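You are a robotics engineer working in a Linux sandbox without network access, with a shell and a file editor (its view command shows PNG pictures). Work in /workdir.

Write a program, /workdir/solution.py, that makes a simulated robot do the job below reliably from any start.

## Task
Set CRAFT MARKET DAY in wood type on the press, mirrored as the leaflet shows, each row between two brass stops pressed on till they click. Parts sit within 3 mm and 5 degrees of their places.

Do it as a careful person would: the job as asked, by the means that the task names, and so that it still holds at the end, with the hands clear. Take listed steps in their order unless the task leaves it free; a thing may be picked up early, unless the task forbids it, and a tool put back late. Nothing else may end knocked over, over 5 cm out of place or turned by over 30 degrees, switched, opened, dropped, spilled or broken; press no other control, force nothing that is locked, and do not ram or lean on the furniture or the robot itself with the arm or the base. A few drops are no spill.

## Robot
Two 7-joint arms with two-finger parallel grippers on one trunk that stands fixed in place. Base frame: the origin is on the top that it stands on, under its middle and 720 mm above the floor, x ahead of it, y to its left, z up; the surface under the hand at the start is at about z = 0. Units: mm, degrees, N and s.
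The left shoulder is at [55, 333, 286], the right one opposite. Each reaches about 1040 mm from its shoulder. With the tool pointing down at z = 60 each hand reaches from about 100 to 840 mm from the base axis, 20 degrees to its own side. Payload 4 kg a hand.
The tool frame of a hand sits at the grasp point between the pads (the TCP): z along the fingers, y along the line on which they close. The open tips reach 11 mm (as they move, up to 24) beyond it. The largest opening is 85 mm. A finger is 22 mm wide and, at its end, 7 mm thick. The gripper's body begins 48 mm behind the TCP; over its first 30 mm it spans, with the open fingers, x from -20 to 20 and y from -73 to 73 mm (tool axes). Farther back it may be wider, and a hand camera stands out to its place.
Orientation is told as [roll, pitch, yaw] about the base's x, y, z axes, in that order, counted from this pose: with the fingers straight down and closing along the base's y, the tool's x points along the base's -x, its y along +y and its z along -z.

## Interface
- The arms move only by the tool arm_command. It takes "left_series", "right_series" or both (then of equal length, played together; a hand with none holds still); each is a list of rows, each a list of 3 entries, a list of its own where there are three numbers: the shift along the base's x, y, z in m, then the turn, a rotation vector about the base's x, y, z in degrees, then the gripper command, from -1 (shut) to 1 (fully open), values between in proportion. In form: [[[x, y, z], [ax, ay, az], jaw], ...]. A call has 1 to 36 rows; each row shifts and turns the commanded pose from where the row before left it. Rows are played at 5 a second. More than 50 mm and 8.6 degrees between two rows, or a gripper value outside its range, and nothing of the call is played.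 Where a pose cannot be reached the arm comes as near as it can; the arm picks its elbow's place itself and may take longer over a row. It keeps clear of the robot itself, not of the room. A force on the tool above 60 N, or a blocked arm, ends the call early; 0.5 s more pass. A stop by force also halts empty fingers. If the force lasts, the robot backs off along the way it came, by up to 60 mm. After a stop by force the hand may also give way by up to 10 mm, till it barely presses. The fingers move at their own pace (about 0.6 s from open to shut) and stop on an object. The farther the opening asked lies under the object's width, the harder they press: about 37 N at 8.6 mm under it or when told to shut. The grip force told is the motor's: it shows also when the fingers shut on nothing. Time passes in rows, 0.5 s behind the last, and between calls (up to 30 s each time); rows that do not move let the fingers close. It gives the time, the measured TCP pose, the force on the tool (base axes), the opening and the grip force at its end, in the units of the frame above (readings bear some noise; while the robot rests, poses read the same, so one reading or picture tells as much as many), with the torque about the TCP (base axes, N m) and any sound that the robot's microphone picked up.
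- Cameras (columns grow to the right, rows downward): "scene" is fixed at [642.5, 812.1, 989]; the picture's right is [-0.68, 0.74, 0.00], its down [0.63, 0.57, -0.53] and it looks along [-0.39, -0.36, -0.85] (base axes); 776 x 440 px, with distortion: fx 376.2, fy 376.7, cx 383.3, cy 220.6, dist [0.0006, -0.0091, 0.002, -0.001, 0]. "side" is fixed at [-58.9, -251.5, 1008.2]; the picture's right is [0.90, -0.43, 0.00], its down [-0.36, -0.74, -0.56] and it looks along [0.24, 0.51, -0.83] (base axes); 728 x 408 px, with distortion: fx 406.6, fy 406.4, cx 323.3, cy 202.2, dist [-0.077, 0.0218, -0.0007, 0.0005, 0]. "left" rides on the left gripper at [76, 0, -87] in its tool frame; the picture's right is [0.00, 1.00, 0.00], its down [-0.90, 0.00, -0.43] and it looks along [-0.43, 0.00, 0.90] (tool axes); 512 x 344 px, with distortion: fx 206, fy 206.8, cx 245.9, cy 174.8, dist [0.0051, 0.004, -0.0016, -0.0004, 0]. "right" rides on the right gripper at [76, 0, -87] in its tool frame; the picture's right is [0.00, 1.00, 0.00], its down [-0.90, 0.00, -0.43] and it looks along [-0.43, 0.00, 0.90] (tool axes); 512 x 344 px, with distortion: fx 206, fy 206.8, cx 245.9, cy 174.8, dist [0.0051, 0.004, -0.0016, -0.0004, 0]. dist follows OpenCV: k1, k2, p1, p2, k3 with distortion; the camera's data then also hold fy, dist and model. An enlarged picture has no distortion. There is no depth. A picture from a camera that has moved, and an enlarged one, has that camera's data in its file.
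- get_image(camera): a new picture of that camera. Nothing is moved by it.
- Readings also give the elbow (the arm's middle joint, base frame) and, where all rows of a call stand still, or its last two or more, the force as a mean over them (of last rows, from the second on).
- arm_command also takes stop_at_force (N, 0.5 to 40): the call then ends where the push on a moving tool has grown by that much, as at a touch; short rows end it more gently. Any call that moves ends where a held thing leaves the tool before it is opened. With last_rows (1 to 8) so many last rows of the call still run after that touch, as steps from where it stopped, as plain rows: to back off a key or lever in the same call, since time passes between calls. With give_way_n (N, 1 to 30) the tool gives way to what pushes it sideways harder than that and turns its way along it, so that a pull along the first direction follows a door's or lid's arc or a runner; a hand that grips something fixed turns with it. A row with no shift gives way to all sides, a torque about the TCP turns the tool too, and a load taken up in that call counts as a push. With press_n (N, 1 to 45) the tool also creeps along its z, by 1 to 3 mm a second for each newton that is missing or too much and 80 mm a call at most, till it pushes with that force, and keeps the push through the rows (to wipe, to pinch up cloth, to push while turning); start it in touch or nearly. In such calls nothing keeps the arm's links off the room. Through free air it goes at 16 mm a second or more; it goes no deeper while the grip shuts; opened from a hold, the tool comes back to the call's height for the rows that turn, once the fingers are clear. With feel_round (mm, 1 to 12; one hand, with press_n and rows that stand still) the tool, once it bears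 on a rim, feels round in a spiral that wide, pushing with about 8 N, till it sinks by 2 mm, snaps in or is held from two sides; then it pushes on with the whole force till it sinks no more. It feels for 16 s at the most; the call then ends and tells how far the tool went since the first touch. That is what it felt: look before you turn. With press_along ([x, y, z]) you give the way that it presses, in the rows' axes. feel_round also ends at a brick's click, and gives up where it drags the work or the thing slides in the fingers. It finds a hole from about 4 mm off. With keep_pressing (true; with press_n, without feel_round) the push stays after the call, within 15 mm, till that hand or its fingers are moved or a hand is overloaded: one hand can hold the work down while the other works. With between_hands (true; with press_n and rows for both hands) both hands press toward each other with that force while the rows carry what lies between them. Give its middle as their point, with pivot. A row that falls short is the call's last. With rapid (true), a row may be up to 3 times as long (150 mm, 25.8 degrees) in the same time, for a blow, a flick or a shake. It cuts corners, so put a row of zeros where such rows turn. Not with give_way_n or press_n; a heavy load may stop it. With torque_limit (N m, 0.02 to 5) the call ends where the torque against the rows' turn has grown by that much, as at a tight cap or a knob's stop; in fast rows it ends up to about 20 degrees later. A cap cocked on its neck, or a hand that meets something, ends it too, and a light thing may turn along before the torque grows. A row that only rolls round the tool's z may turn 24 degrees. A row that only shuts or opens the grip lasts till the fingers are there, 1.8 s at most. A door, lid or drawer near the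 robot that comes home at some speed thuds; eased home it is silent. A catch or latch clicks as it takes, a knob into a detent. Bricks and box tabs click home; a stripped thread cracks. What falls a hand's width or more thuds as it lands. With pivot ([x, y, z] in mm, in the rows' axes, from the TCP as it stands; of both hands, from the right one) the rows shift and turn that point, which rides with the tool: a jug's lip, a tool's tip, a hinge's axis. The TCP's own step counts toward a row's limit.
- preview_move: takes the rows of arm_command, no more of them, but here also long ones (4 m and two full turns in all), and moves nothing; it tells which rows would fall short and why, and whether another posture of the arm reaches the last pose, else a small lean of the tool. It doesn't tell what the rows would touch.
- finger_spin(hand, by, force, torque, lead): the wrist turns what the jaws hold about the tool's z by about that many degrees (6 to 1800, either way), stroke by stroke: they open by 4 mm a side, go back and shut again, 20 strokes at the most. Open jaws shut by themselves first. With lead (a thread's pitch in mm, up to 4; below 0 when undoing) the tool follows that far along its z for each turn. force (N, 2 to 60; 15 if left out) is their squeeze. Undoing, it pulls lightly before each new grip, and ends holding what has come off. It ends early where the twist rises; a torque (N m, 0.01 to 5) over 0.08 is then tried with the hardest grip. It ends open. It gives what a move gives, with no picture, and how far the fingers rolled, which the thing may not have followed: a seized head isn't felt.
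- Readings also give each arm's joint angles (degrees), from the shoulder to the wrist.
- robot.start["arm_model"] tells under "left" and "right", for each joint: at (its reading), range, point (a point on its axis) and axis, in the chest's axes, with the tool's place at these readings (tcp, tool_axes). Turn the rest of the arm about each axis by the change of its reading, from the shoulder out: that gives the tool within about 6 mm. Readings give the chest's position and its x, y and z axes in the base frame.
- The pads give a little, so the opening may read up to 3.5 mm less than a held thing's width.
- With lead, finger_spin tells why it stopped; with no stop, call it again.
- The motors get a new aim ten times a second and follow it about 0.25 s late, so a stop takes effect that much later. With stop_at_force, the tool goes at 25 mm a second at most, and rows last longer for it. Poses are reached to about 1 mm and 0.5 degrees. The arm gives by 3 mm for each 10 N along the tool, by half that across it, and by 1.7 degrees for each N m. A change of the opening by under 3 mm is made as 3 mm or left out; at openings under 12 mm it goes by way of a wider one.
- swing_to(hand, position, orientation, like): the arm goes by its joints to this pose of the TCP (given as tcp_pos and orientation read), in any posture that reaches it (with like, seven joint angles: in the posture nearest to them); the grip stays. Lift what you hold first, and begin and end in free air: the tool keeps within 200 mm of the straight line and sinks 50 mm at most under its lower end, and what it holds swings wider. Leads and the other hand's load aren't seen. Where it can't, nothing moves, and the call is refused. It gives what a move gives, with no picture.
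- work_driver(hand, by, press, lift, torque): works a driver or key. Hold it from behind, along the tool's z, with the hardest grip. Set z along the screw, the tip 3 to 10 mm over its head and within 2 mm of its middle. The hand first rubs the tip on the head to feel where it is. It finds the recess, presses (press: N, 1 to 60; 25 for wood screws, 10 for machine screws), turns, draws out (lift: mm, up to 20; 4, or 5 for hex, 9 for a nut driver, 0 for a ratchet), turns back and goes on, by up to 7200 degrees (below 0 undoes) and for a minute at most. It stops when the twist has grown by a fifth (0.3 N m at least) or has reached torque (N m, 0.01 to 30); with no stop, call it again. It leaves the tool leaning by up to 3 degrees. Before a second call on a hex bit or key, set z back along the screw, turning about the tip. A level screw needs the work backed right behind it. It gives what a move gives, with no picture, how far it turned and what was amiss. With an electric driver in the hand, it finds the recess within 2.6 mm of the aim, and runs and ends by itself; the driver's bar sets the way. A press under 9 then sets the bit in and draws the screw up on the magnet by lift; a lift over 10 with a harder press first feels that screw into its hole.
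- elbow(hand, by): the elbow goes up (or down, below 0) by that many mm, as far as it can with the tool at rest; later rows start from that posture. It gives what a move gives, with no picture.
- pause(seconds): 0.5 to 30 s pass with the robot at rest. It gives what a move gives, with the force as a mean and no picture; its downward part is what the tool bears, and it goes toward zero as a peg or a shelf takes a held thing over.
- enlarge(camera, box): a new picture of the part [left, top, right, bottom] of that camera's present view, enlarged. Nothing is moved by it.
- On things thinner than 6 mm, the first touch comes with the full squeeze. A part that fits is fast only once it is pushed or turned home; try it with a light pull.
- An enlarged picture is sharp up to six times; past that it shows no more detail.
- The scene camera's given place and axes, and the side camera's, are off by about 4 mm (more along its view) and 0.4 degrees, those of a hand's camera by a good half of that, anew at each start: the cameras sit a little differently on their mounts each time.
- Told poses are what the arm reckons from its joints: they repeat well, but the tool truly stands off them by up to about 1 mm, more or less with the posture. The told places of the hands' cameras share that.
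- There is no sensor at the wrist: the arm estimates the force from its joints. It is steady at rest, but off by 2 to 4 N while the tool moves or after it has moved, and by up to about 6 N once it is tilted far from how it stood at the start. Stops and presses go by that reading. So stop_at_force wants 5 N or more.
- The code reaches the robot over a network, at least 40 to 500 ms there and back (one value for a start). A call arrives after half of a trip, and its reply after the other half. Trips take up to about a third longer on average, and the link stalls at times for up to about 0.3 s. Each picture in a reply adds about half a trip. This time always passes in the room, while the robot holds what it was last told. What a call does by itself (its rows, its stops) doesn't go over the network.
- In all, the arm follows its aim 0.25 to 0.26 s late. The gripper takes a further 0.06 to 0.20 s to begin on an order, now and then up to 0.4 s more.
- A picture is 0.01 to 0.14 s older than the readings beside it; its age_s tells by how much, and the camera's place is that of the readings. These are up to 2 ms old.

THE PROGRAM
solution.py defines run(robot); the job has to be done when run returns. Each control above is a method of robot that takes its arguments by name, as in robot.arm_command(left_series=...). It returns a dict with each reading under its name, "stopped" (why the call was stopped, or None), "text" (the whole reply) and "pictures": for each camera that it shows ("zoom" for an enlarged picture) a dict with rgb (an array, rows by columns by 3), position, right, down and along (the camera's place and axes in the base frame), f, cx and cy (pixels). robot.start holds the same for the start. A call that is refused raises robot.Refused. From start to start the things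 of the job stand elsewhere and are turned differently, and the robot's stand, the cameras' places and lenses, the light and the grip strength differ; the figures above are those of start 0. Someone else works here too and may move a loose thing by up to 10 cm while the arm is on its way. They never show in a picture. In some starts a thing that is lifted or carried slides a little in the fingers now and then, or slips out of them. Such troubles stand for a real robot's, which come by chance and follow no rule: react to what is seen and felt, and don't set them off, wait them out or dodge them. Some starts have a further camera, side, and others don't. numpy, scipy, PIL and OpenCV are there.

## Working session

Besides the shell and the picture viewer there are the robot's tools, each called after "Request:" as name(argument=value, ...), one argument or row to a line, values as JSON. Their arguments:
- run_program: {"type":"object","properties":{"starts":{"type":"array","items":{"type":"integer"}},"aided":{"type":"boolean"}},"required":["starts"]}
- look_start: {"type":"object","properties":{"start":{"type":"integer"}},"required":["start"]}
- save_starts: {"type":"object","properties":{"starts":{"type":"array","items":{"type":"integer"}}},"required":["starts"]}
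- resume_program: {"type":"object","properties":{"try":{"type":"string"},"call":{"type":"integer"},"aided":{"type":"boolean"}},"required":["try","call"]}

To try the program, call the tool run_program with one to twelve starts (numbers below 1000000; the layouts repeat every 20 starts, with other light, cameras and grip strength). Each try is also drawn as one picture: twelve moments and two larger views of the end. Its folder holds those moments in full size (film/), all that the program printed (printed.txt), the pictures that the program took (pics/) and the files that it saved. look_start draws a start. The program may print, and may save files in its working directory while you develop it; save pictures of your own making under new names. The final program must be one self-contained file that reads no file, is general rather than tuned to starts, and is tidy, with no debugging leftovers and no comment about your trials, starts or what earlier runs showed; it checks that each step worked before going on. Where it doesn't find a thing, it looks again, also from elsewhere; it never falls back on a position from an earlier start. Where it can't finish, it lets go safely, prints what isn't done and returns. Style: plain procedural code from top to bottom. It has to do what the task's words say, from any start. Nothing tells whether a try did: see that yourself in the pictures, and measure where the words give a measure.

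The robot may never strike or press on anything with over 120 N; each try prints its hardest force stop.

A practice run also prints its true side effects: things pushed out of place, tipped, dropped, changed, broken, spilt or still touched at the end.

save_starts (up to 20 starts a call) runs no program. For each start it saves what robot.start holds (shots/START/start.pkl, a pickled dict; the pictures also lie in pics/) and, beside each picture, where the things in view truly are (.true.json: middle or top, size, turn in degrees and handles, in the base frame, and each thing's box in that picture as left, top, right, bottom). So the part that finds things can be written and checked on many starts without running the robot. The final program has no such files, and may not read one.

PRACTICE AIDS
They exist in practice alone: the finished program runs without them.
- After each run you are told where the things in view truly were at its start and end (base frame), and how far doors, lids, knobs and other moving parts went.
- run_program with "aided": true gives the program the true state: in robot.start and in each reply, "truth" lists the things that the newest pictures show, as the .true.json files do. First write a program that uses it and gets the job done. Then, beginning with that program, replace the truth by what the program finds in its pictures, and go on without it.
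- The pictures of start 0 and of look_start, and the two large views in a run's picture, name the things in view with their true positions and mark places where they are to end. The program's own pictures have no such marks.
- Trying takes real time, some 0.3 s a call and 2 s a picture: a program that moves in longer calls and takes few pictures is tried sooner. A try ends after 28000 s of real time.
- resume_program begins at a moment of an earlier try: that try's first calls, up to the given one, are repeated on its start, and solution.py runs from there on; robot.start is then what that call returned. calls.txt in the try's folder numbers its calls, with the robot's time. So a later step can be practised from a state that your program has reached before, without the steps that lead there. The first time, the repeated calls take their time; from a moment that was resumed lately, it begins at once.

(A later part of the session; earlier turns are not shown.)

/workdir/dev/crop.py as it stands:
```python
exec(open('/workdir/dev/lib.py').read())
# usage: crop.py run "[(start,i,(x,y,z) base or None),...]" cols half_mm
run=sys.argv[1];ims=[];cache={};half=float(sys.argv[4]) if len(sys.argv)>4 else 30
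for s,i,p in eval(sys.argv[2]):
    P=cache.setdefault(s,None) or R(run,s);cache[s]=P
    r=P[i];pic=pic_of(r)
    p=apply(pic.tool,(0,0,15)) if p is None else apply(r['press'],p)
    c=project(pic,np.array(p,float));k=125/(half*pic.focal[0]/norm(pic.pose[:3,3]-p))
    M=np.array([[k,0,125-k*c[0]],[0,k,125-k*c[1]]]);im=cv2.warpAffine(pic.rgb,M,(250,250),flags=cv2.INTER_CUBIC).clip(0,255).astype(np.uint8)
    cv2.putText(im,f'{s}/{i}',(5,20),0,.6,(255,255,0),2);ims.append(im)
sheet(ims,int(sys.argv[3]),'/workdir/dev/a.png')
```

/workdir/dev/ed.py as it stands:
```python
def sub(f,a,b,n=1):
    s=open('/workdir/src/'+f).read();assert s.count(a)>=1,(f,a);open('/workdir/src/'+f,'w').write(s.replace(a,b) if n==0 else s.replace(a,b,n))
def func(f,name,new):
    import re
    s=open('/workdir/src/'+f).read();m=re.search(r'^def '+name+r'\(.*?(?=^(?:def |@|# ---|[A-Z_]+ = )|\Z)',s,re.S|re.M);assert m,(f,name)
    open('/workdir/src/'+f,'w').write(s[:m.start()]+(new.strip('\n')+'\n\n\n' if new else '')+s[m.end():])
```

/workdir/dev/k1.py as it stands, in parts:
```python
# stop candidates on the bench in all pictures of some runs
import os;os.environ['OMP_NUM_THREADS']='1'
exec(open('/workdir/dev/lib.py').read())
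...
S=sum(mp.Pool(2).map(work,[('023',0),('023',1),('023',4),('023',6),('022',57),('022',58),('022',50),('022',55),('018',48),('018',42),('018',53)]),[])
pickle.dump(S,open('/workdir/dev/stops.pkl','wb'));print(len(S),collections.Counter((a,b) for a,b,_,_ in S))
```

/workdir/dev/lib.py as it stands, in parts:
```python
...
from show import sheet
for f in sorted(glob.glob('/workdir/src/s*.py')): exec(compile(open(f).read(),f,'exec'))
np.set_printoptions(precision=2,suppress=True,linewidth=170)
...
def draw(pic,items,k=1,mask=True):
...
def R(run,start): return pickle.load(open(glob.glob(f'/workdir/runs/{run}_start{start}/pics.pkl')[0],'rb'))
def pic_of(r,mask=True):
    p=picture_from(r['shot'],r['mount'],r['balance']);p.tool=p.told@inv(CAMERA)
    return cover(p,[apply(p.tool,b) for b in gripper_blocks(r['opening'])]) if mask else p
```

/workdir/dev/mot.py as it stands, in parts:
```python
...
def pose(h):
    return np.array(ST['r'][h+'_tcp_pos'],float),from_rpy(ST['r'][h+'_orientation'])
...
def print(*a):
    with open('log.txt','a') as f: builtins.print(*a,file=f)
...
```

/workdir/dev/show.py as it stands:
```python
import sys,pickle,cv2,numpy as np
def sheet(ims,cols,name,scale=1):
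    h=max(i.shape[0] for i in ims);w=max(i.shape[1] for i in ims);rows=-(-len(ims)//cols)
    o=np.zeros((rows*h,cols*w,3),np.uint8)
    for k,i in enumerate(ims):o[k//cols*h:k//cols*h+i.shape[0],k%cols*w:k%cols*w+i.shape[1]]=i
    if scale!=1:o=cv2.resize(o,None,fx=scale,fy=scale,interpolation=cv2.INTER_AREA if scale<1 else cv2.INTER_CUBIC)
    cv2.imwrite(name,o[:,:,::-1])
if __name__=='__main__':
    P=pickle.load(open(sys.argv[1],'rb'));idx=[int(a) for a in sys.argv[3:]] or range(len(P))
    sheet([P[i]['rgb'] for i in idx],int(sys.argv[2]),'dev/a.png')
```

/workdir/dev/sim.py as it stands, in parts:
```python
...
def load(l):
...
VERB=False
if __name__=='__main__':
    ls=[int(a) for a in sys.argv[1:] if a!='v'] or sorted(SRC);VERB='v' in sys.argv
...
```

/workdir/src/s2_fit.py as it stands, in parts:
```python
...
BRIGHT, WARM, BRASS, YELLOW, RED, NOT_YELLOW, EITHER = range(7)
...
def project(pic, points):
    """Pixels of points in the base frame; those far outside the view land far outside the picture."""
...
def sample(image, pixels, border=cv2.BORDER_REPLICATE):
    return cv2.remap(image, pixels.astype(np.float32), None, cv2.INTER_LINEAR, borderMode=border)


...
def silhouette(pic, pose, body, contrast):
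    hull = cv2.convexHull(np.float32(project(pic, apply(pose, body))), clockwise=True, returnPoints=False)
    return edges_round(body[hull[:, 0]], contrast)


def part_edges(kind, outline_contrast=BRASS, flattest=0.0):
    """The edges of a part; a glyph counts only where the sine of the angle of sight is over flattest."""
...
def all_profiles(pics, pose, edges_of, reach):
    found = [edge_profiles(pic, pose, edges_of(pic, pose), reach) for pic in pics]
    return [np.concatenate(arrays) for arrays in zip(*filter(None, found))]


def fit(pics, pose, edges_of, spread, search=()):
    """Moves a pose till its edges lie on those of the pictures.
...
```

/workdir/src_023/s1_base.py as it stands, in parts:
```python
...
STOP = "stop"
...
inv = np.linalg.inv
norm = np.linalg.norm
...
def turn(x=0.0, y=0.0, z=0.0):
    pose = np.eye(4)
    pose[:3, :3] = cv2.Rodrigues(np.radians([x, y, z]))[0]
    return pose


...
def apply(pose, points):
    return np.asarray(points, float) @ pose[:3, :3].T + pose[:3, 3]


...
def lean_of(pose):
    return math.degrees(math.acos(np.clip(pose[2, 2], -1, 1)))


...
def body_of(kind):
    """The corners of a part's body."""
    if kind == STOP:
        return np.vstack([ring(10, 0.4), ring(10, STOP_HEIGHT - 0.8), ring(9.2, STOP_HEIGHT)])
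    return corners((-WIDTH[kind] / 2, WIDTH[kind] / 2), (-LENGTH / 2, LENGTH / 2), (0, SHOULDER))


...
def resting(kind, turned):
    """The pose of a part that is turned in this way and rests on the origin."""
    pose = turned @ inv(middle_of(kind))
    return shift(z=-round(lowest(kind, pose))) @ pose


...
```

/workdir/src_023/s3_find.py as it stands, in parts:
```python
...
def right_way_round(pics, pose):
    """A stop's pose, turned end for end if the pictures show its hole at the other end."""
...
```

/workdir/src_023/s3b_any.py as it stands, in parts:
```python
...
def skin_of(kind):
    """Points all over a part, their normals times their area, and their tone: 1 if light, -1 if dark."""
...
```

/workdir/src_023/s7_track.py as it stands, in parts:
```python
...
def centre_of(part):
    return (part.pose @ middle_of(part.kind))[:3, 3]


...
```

View /workdir/dev/a.png

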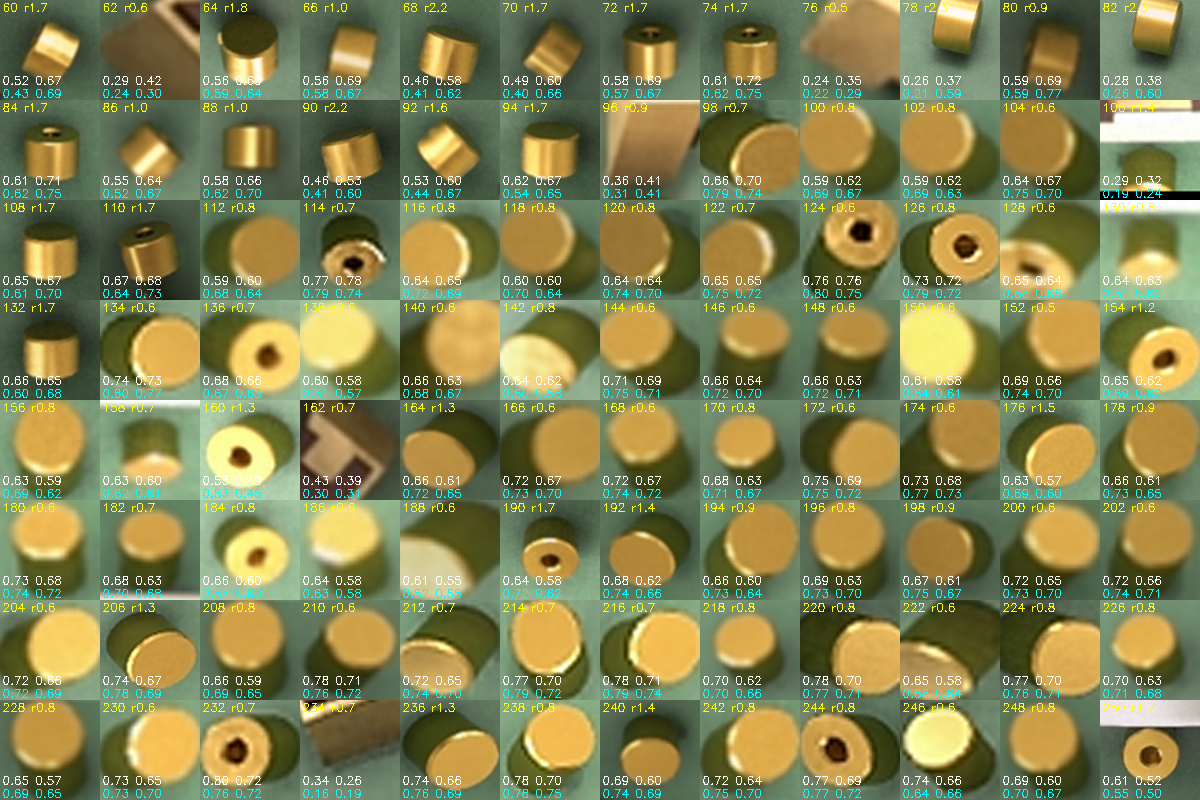

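```bash
cd /workdir && cat >> dev/lib.py <<'E'
def scatter(x,y,c,title,size=380):
    im=np.full((size,size,3),255,np.uint8);x,y=np.array(x),np.array(y);lo=np.array([x.min(),y.min()]);hi=np.array([x.max(),y.max()])
    f=lambda p:(int(30+(p[0]-lo[0])/(hi[0]-lo[0])*(size-40)),int(size-25-(p[1]-lo[1])/(hi[1]-lo[1])*(size-50)))
    for k in (0,1):
        step=10**np.floor(np.log10((hi[k]-lo[k])/2.5));step*=2 if (hi[k]-lo[k])/step>11 else 1
        for v in np.arange(np.ceil(lo[k]/step)*step,hi[k],step):
            a,b=(f((v,lo[1])),f((v,hi[1]))) if k==0 else (f((lo[0],v)),f((hi[0],v)))
            cv2.line(im,a,b,(220,220,220));cv2.putText(im,f'{round(v,3):g}',(a[0]-10,a[1]+15) if k==0 else (0,a[1]+4),0,.35,(0,0,0))
    for p,cc in zip(zip(x,y),c): cv2.circle(im,f(p),2,[(0,0,255),(255,0,0),(0,160,0)][int(cc)],-1)
    cv2.putText(im,title,(35,14),0,.45,(0,0,0));return im
E
python3 - <<'E'
exec(open('/workdir/dev/lib.py').read())
O=pickle.load(open('dev/stops2.pkl','rb'))
d=np.array([(o['u2'][0]-o['l2'][0],o['su']-o['sl'],o['su'],o['u2'][0],o['u2'][1],o['res'],o['l2'][0],o['l2'][1],o['sl']) for o in O]);c=d[:,0]+.3*d[:,1]>0
sheet([scatter(d[:,0],d[:,1],c,'dstrength dsheen'),scatter(d[:,3],d[:,2],c,'up: strength sheen'),scatter(d[:,4],d[:,2],c,'up: share sheen'),scatter(d[:,6],d[:,8],c,'lying strength sheen'),scatter(d[:,7],d[:,8],c,'lying share sheen'),scatter(d[:,5],d[:,3],c,'res up strength')],3,'dev/a.png')
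E
```

```text
(no output)
```

View /workdir/dev/a.png

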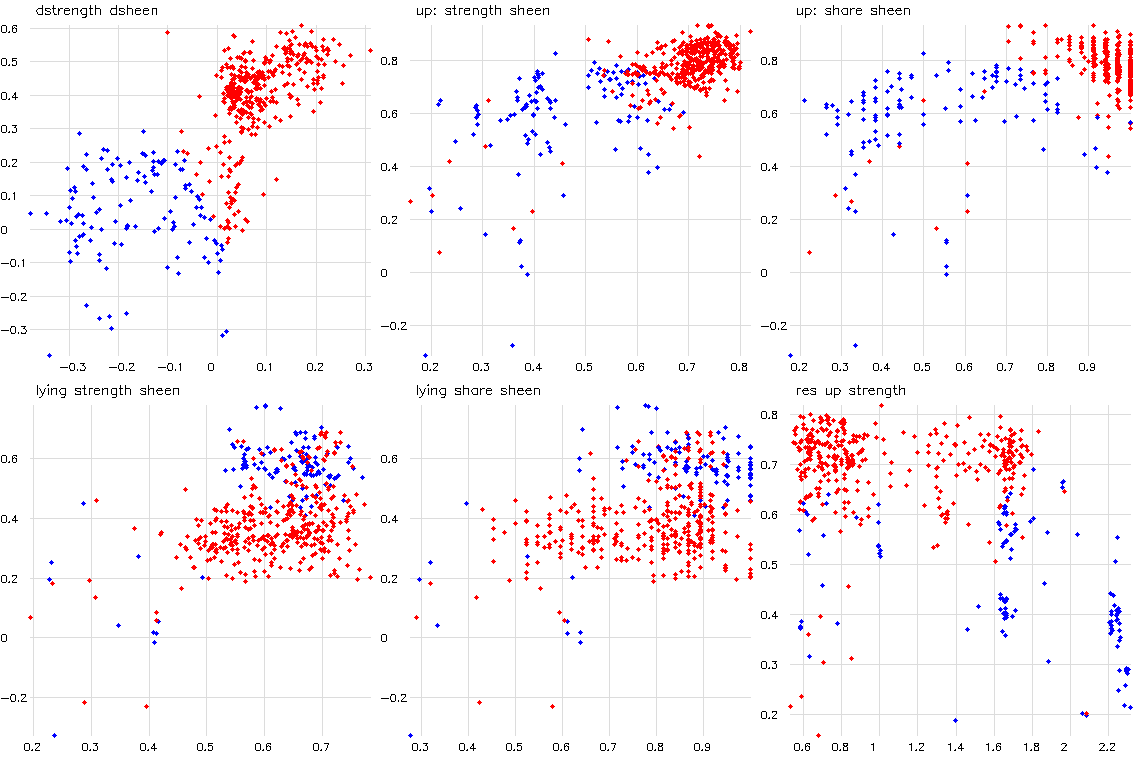

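```bash
cd /workdir && python3 - <<'E'
exec(open('/workdir/dev/lib.py').read())
def sheen(pic,pose):
    points,normals,_=skin_of(STOP)
    points,normals=apply(pose,points),normals@pose[:3,:3].T
    rays=points-pic.pose[:3,3];rays/=norm(rays,axis=1,keepdims=True)
    area=-(rays*normals).sum(1)
    upward=normals[:,2]/norm(normals,axis=1)-0.2
    px=project(pic,points)[None];rgb=sample(pic.rgb,px)[0]
    w=np.maximum(area,0)*sample(pic.free,px,cv2.BORDER_CONSTANT)[0]
    return float(w@(np.tanh(10*upward)*np.tanh((rgb[:,0]-.75*rgb[:,1]-32)/12))/(w.sum()+1e-6))
O=pickle.load(open('dev/stops2.pkl','rb'));C={}
for o in O:
    run,s,i=o['key']
    if (run,s) not in C: C.clear();C[run,s]=R(run,s)
    pic=pic_of(C[run,s][i]);o['su'],o['sl']=sheen(pic,o['u2'][2]),sheen(pic,o['l2'][2])
pickle.dump(O,open('dev/stops2.pkl','wb'))
d=np.array([(o['u2'][0]-o['l2'][0],o['su']-o['sl'],o['su'],o['u2'][0],o['u2'][1],o['res'],o['l2'][0],o['l2'][1],o['sl']) for o in O]);c=d[:,0]+.3*d[:,1]>0
top=np.hstack([scatter(d[:,0],d[:,1],c,'dstrength dsheen',400),scatter(d[:,4],d[:,2],c,'up: share sheen',400),scatter(d[:,7],d[:,8],c,'lying share sheen',400)])
m=d[:,0]+.3*d[:,1];order=np.argsort(m);k=np.searchsorted(m[order],0);ims=[]
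for n in order[k-24:k+24]:
    o=O[n];im=o['im'].copy();cv2.putText(im,f"{m[n]:.2f} r{o['res']:.1f}",(2,11),0,.38,(255,255,0),1);cv2.putText(im,f"{o['su']:.2f} {o['sl']:.2f}",(2,84),0,.38,(255,255,255),1);cv2.putText(im,f"{o['u2'][1]:.2f} {o['l2'][1]:.2f}",(2,97),0,.38,(0,255,255),1);ims.append(im)
cv2.imwrite('dev/a.png',np.vstack([top]+[np.hstack(ims[i:i+12]) for i in range(0,48,12)])[...,::-1])
E
```

```text
(no output)
```

View /workdir/dev/a.png

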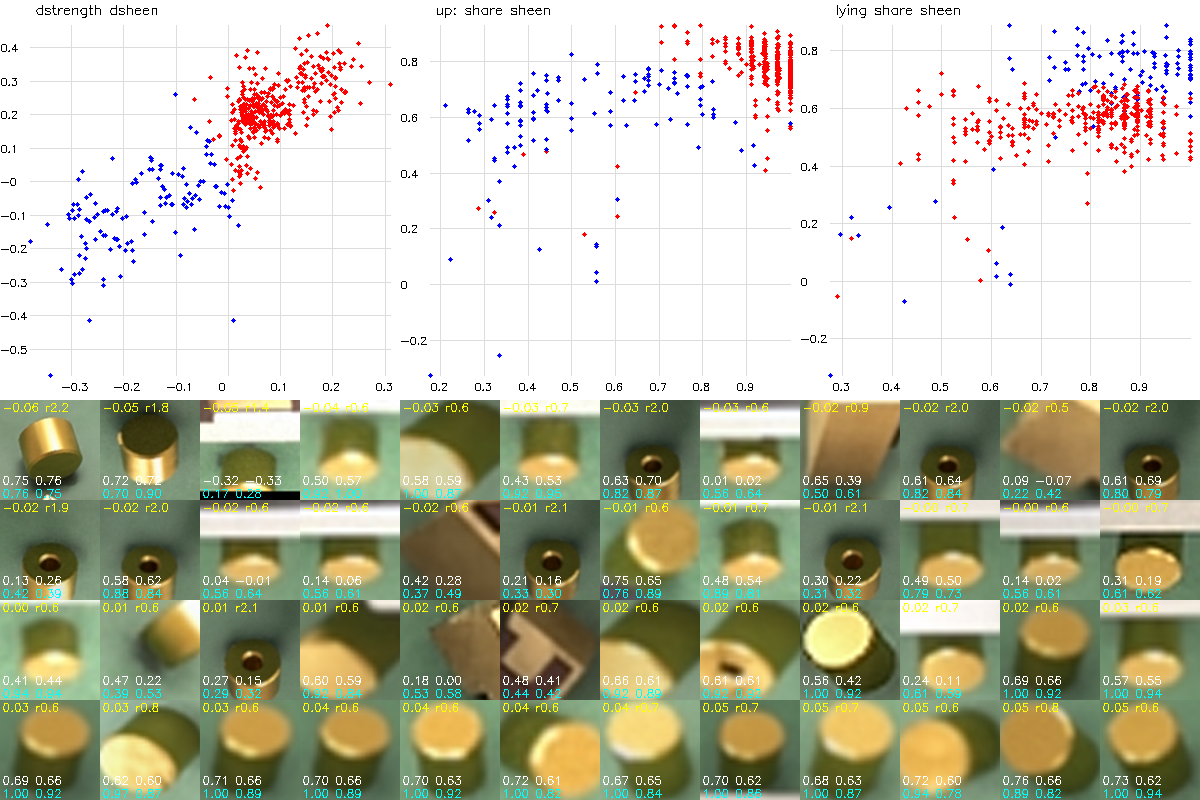

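```bash
cd /workdir && cat > /tmp/e2.py <<'E'
import sys;sys.path.insert(0,'/workdir/dev')
from ed import *
func('s3_find.py','match_stop','''
def stop_outline(pic, pose):
    return silhouette(pic, pose, body_of(STOP), BRASS)


def stop_score(pics, pose):
    """How well the pictures bear out a stop's outline, and that it shines where it faces upward."""
    points, normals, _ = skin_of(STOP)
    points, normals = apply(pose, points), normals @ pose[:3, :3].T
    lit = np.tanh(10 * normals[:, 2] / norm(normals, axis=1) - 2)
    sheen = []
    for pic in pics:
        pixels = project(pic, points)[None]
        area = np.maximum(((pic.pose[:3, 3] - points) * normals).sum(1), 0) * sample(pic.free, pixels, cv2.BORDER_CONSTANT)[0]
        sheen.append(area @ (lit * np.tanh((sample(pic.rgb, pixels)[0] @ (1, -0.75, 0) - 32) / 12)) / (area.sum() + 1))
    found = all_profiles(pics, pose, stop_outline, 1)
    return np.tanh(np.maximum(found[0][:, 2], 0) / 40).mean() + 0.3 * np.mean(sheen) if found else 0.0


def match_stop(pic, spot):
    """The stop that stands or lies on the bench near a spot, or None."""
    fits = [fit([pic], spot, stop_outline, (4, 4, 1, 0.3, 0.3, 0.01), [(0, 10, 1), (1, 10, 1)])]
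    if fits[0][1] < 0.25:
        return None
    fits += [fit([pic], spot @ turn(z=yaw) @ resting(STOP, turn(y=90)), stop_outline, (1, 4, 4, 15, 0.3, 0.01),
                 [(1, 12, 1), (2, 12, 1)]) for yaw in range(0, 180, 30)]
    scores = [stop_score([pic], pose) for pose, _ in fits]
    pose, share = fits[np.argmax(scores)]
    return Record(kind=STOP, pose=right_way_round([pic], pose), share=share, scores=scores) if share > 0.7 and max(scores) > 0.68 else None
''')
E
python3 /tmp/e2.py
cat > dev/k2.py <<'E'
import os;os.environ['OMP_NUM_THREADS']='1'
exec(open('/workdir/dev/lib.py').read().replace("exec(compile(open(f).read()","exec(compile(open(f).read().replace('if share > 0.7 and max(scores) > 0.68 else None','')"))
import multiprocessing as mp
cv2.setNumThreads(1)
C={}
def work(a):
    run,s,i,spot=a
    if (run,s) not in C: C.clear();C[run,s]=R(run,s)
    pic=pic_of(C[run,s][i]);t=time.time();p=match_stop(pic,spot);dt=time.time()-t
    q=centre_of(p) if p else spot[:3,3];res=pic.focal[0]/norm(pic.pose[:3,3]-q)
    c=project(pic,q);k=50/(20*res);M=np.array([[k,0,50-k*c[0]],[0,k,50-k*c[1]]])
    z=Record(**vars(pic));z.rgb=cv2.warpAffine(pic.rgb,M,(100,100),flags=cv2.INTER_CUBIC);z.focal=pic.focal*k;z.centre=pic.centre*k+M[:,2]
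    return dict(key=(run,s,i),p=p,res=res,im=draw(z,[(p.pose,part_edges(STOP)(pic,p.pose),(255,0,0))] if p else [],mask=False),dt=dt)
if __name__=='__main__':
    O=mp.Pool(2).map(work,pickle.load(open('dev/stops.pkl','rb')),chunksize=20);pickle.dump(O,open('dev/stops3.pkl','wb'));print(np.mean([o['dt'] for o in O]),sum(o['p'] is None for o in O))
E
python3 dev/k2.py; cat > dev/k3.py <<'E'
exec(open('/workdir/dev/lib.py').read())
O=[o for o in pickle.load(open('dev/stops3.pkl','rb')) if o['p']]
d=np.array([(o['p'].scores[0]-max(o['p'].scores[1:]),max(o['p'].scores),o['p'].share,o['res']) for o in O]);c=d[:,0]>0
top=np.hstack([scatter(d[:,3],d[:,0],c,'res margin',400),scatter(d[:,1],d[:,2],c,'score share',400),scatter(d[:,3],d[:,1],c,'res score',400)])
ims=[]
good=np.flatnonzero(d[:,1]>.6)
for n in list(good[np.argsort(abs(d[good,0]))][:24])+list(np.argsort(d[:,1])[8:44]):
    o=O[n];im=o['im'].copy();cv2.putText(im,f"{d[n,0]:.2f} r{o['res']:.1f}",(2,11),0,.38,(255,255,0),1);cv2.putText(im,f"{d[n,1]:.2f} {d[n,2]:.2f}",(2,97),0,.38,(0,255,255),1);ims.append(im)
cv2.imwrite('dev/a.png',np.vstack([top]+[np.hstack(ims[i:i+12]) for i in range(0,60,12)])[...,::-1])
E
python3 dev/k3.py
```

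```text
0.08121371411707297 3
```

View /workdir/dev/a.png

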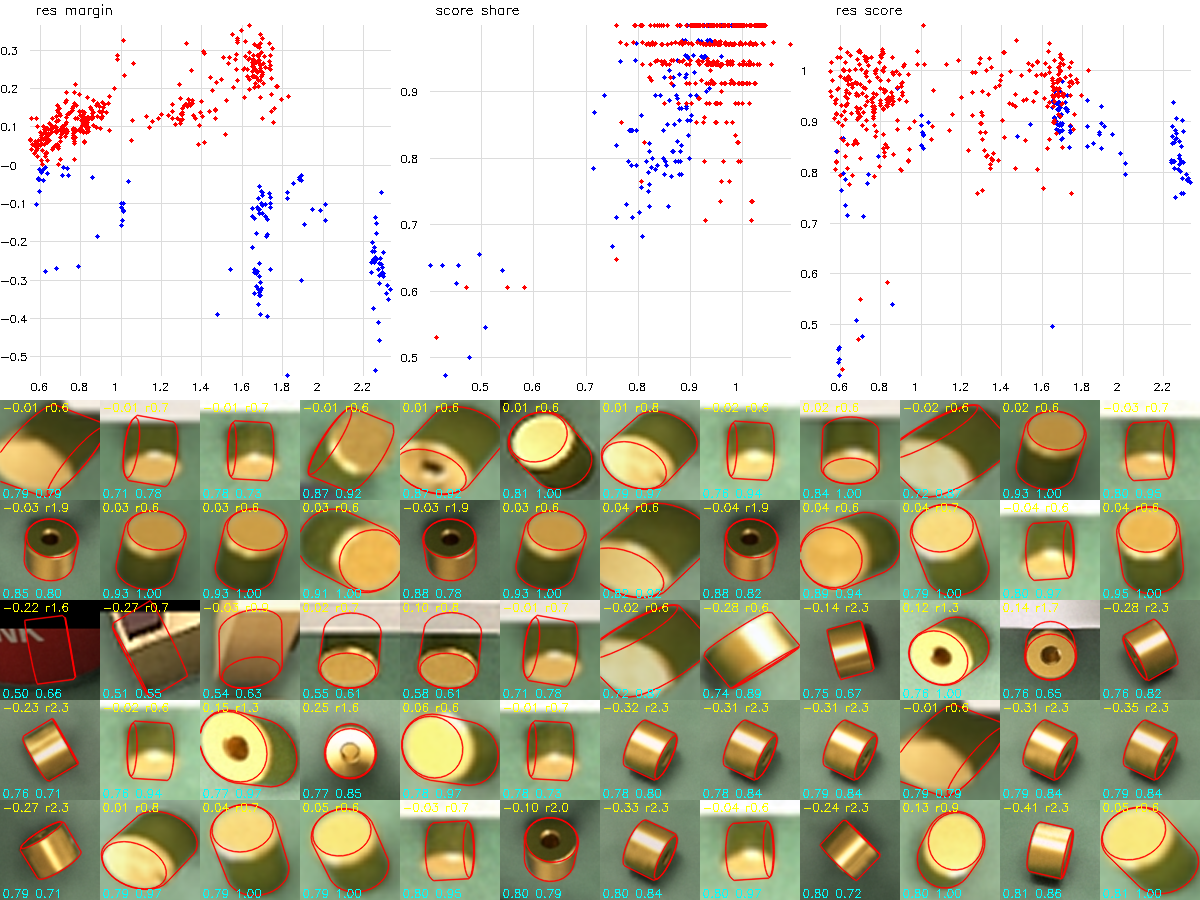

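```bash
cd /workdir && python3 - <<'E'
exec(open('/workdir/dev/lib.py').read())
for s in (0,4,6):
  for n,(idx,known,kinds,spot,r) in enumerate(pickle.load(open(f'runs/023_start{s}/any.pkl','rb'))):
    P=R('023',s)[0]
    if set(kinds)!={'stop'}: print(s,n,idx,kinds,apply(inv(P['press']),spot).round(),r and (r.kind,round(lean_of(r.pose)),round(r.share,2)))
E
python3 dev/crop.py 023 "[(4,64,(5,68,30)),(4,65,(5,68,30)),(4,137,(5,68,30)),(4,138,(5,68,30)),(4,141,(280,41,20)),(4,142,(360,36,20)),(4,144,(360,36,20)),(4,145,(360,36,20)),(4,146,(360,36,20)),(4,166,(83,-20,35)),(4,167,(83,-20,35)),(4,169,(83,-20,35))]" 4 60
```

```text
0 1 [59, 60, 61] ['stop', 'C'] [81. 45. 22.] ('C', 32, 0.94)
0 2 [81, 82, 83] ['stop', 'F'] [ 89. -19.  22.] ('stop', 10, 0.78)
0 3 [85, 86, 87] ['F'] [371. -67.  22.] None
0 4 [94, 95, 96] ['F'] [509. 181.  22.] None
0 5 [102, 103, 104] ['F'] [675. 173.  22.] None
0 6 [112, 113, 114] ['F'] [517. 301.  22.] None
0 7 [118, 119, 120] ['F'] [657. 173.  22.] None
0 8 [124, 125, 126] ['F'] [387. -65.  22.] None
0 9 [128, 129, 130] ['F'] [513. 179.  22.] None
0 10 [134, 135, 136] ['F'] [683. 185.  22.] None
0 11 [148, 149, 150] ['F'] [387. -65.  22.] None
4 3 [50, 51, 52] ['C'] [-116.  -33.   22.] ('C', 1, 0.84)
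4 4 [68, 69, 70] ['A'] [-254.  333.   22.] None
4 5 [130, 131, 132] ['A', 'A'] [270.  47.  22.] ('A', 89, 0.63)
4 6 [137, 138, 139] ['A'] [ 0. 69. 22.] ('A', 8, 0.72)
4 7 [144, 145, 146] ['A'] [350.  33.  22.] None
4 8 [152, 153, 154] ['A'] [-266.  339.   22.] None
4 9 [166, 167, 168] ['F', 'A'] [ 78. -25.  22.] ('F', 122, 0.63)
4 10 [174, 175, 176] ['F', 'A'] [398.  81.  22.] None
4 11 [178, 179, 180] ['F', 'A'] [348.  35.  22.] None
4 12 [197, 198, 199] ['F', 'A'] [546. 191.  22.] None
4 13 [201, 202, 203] ['F', 'A'] [674. 173.  22.] None
4 14 [207, 208, 209] ['F', 'A'] [350.  37.  22.] None
4 15 [211, 212, 213] ['F', 'A'] [396.  81.  22.] None
```

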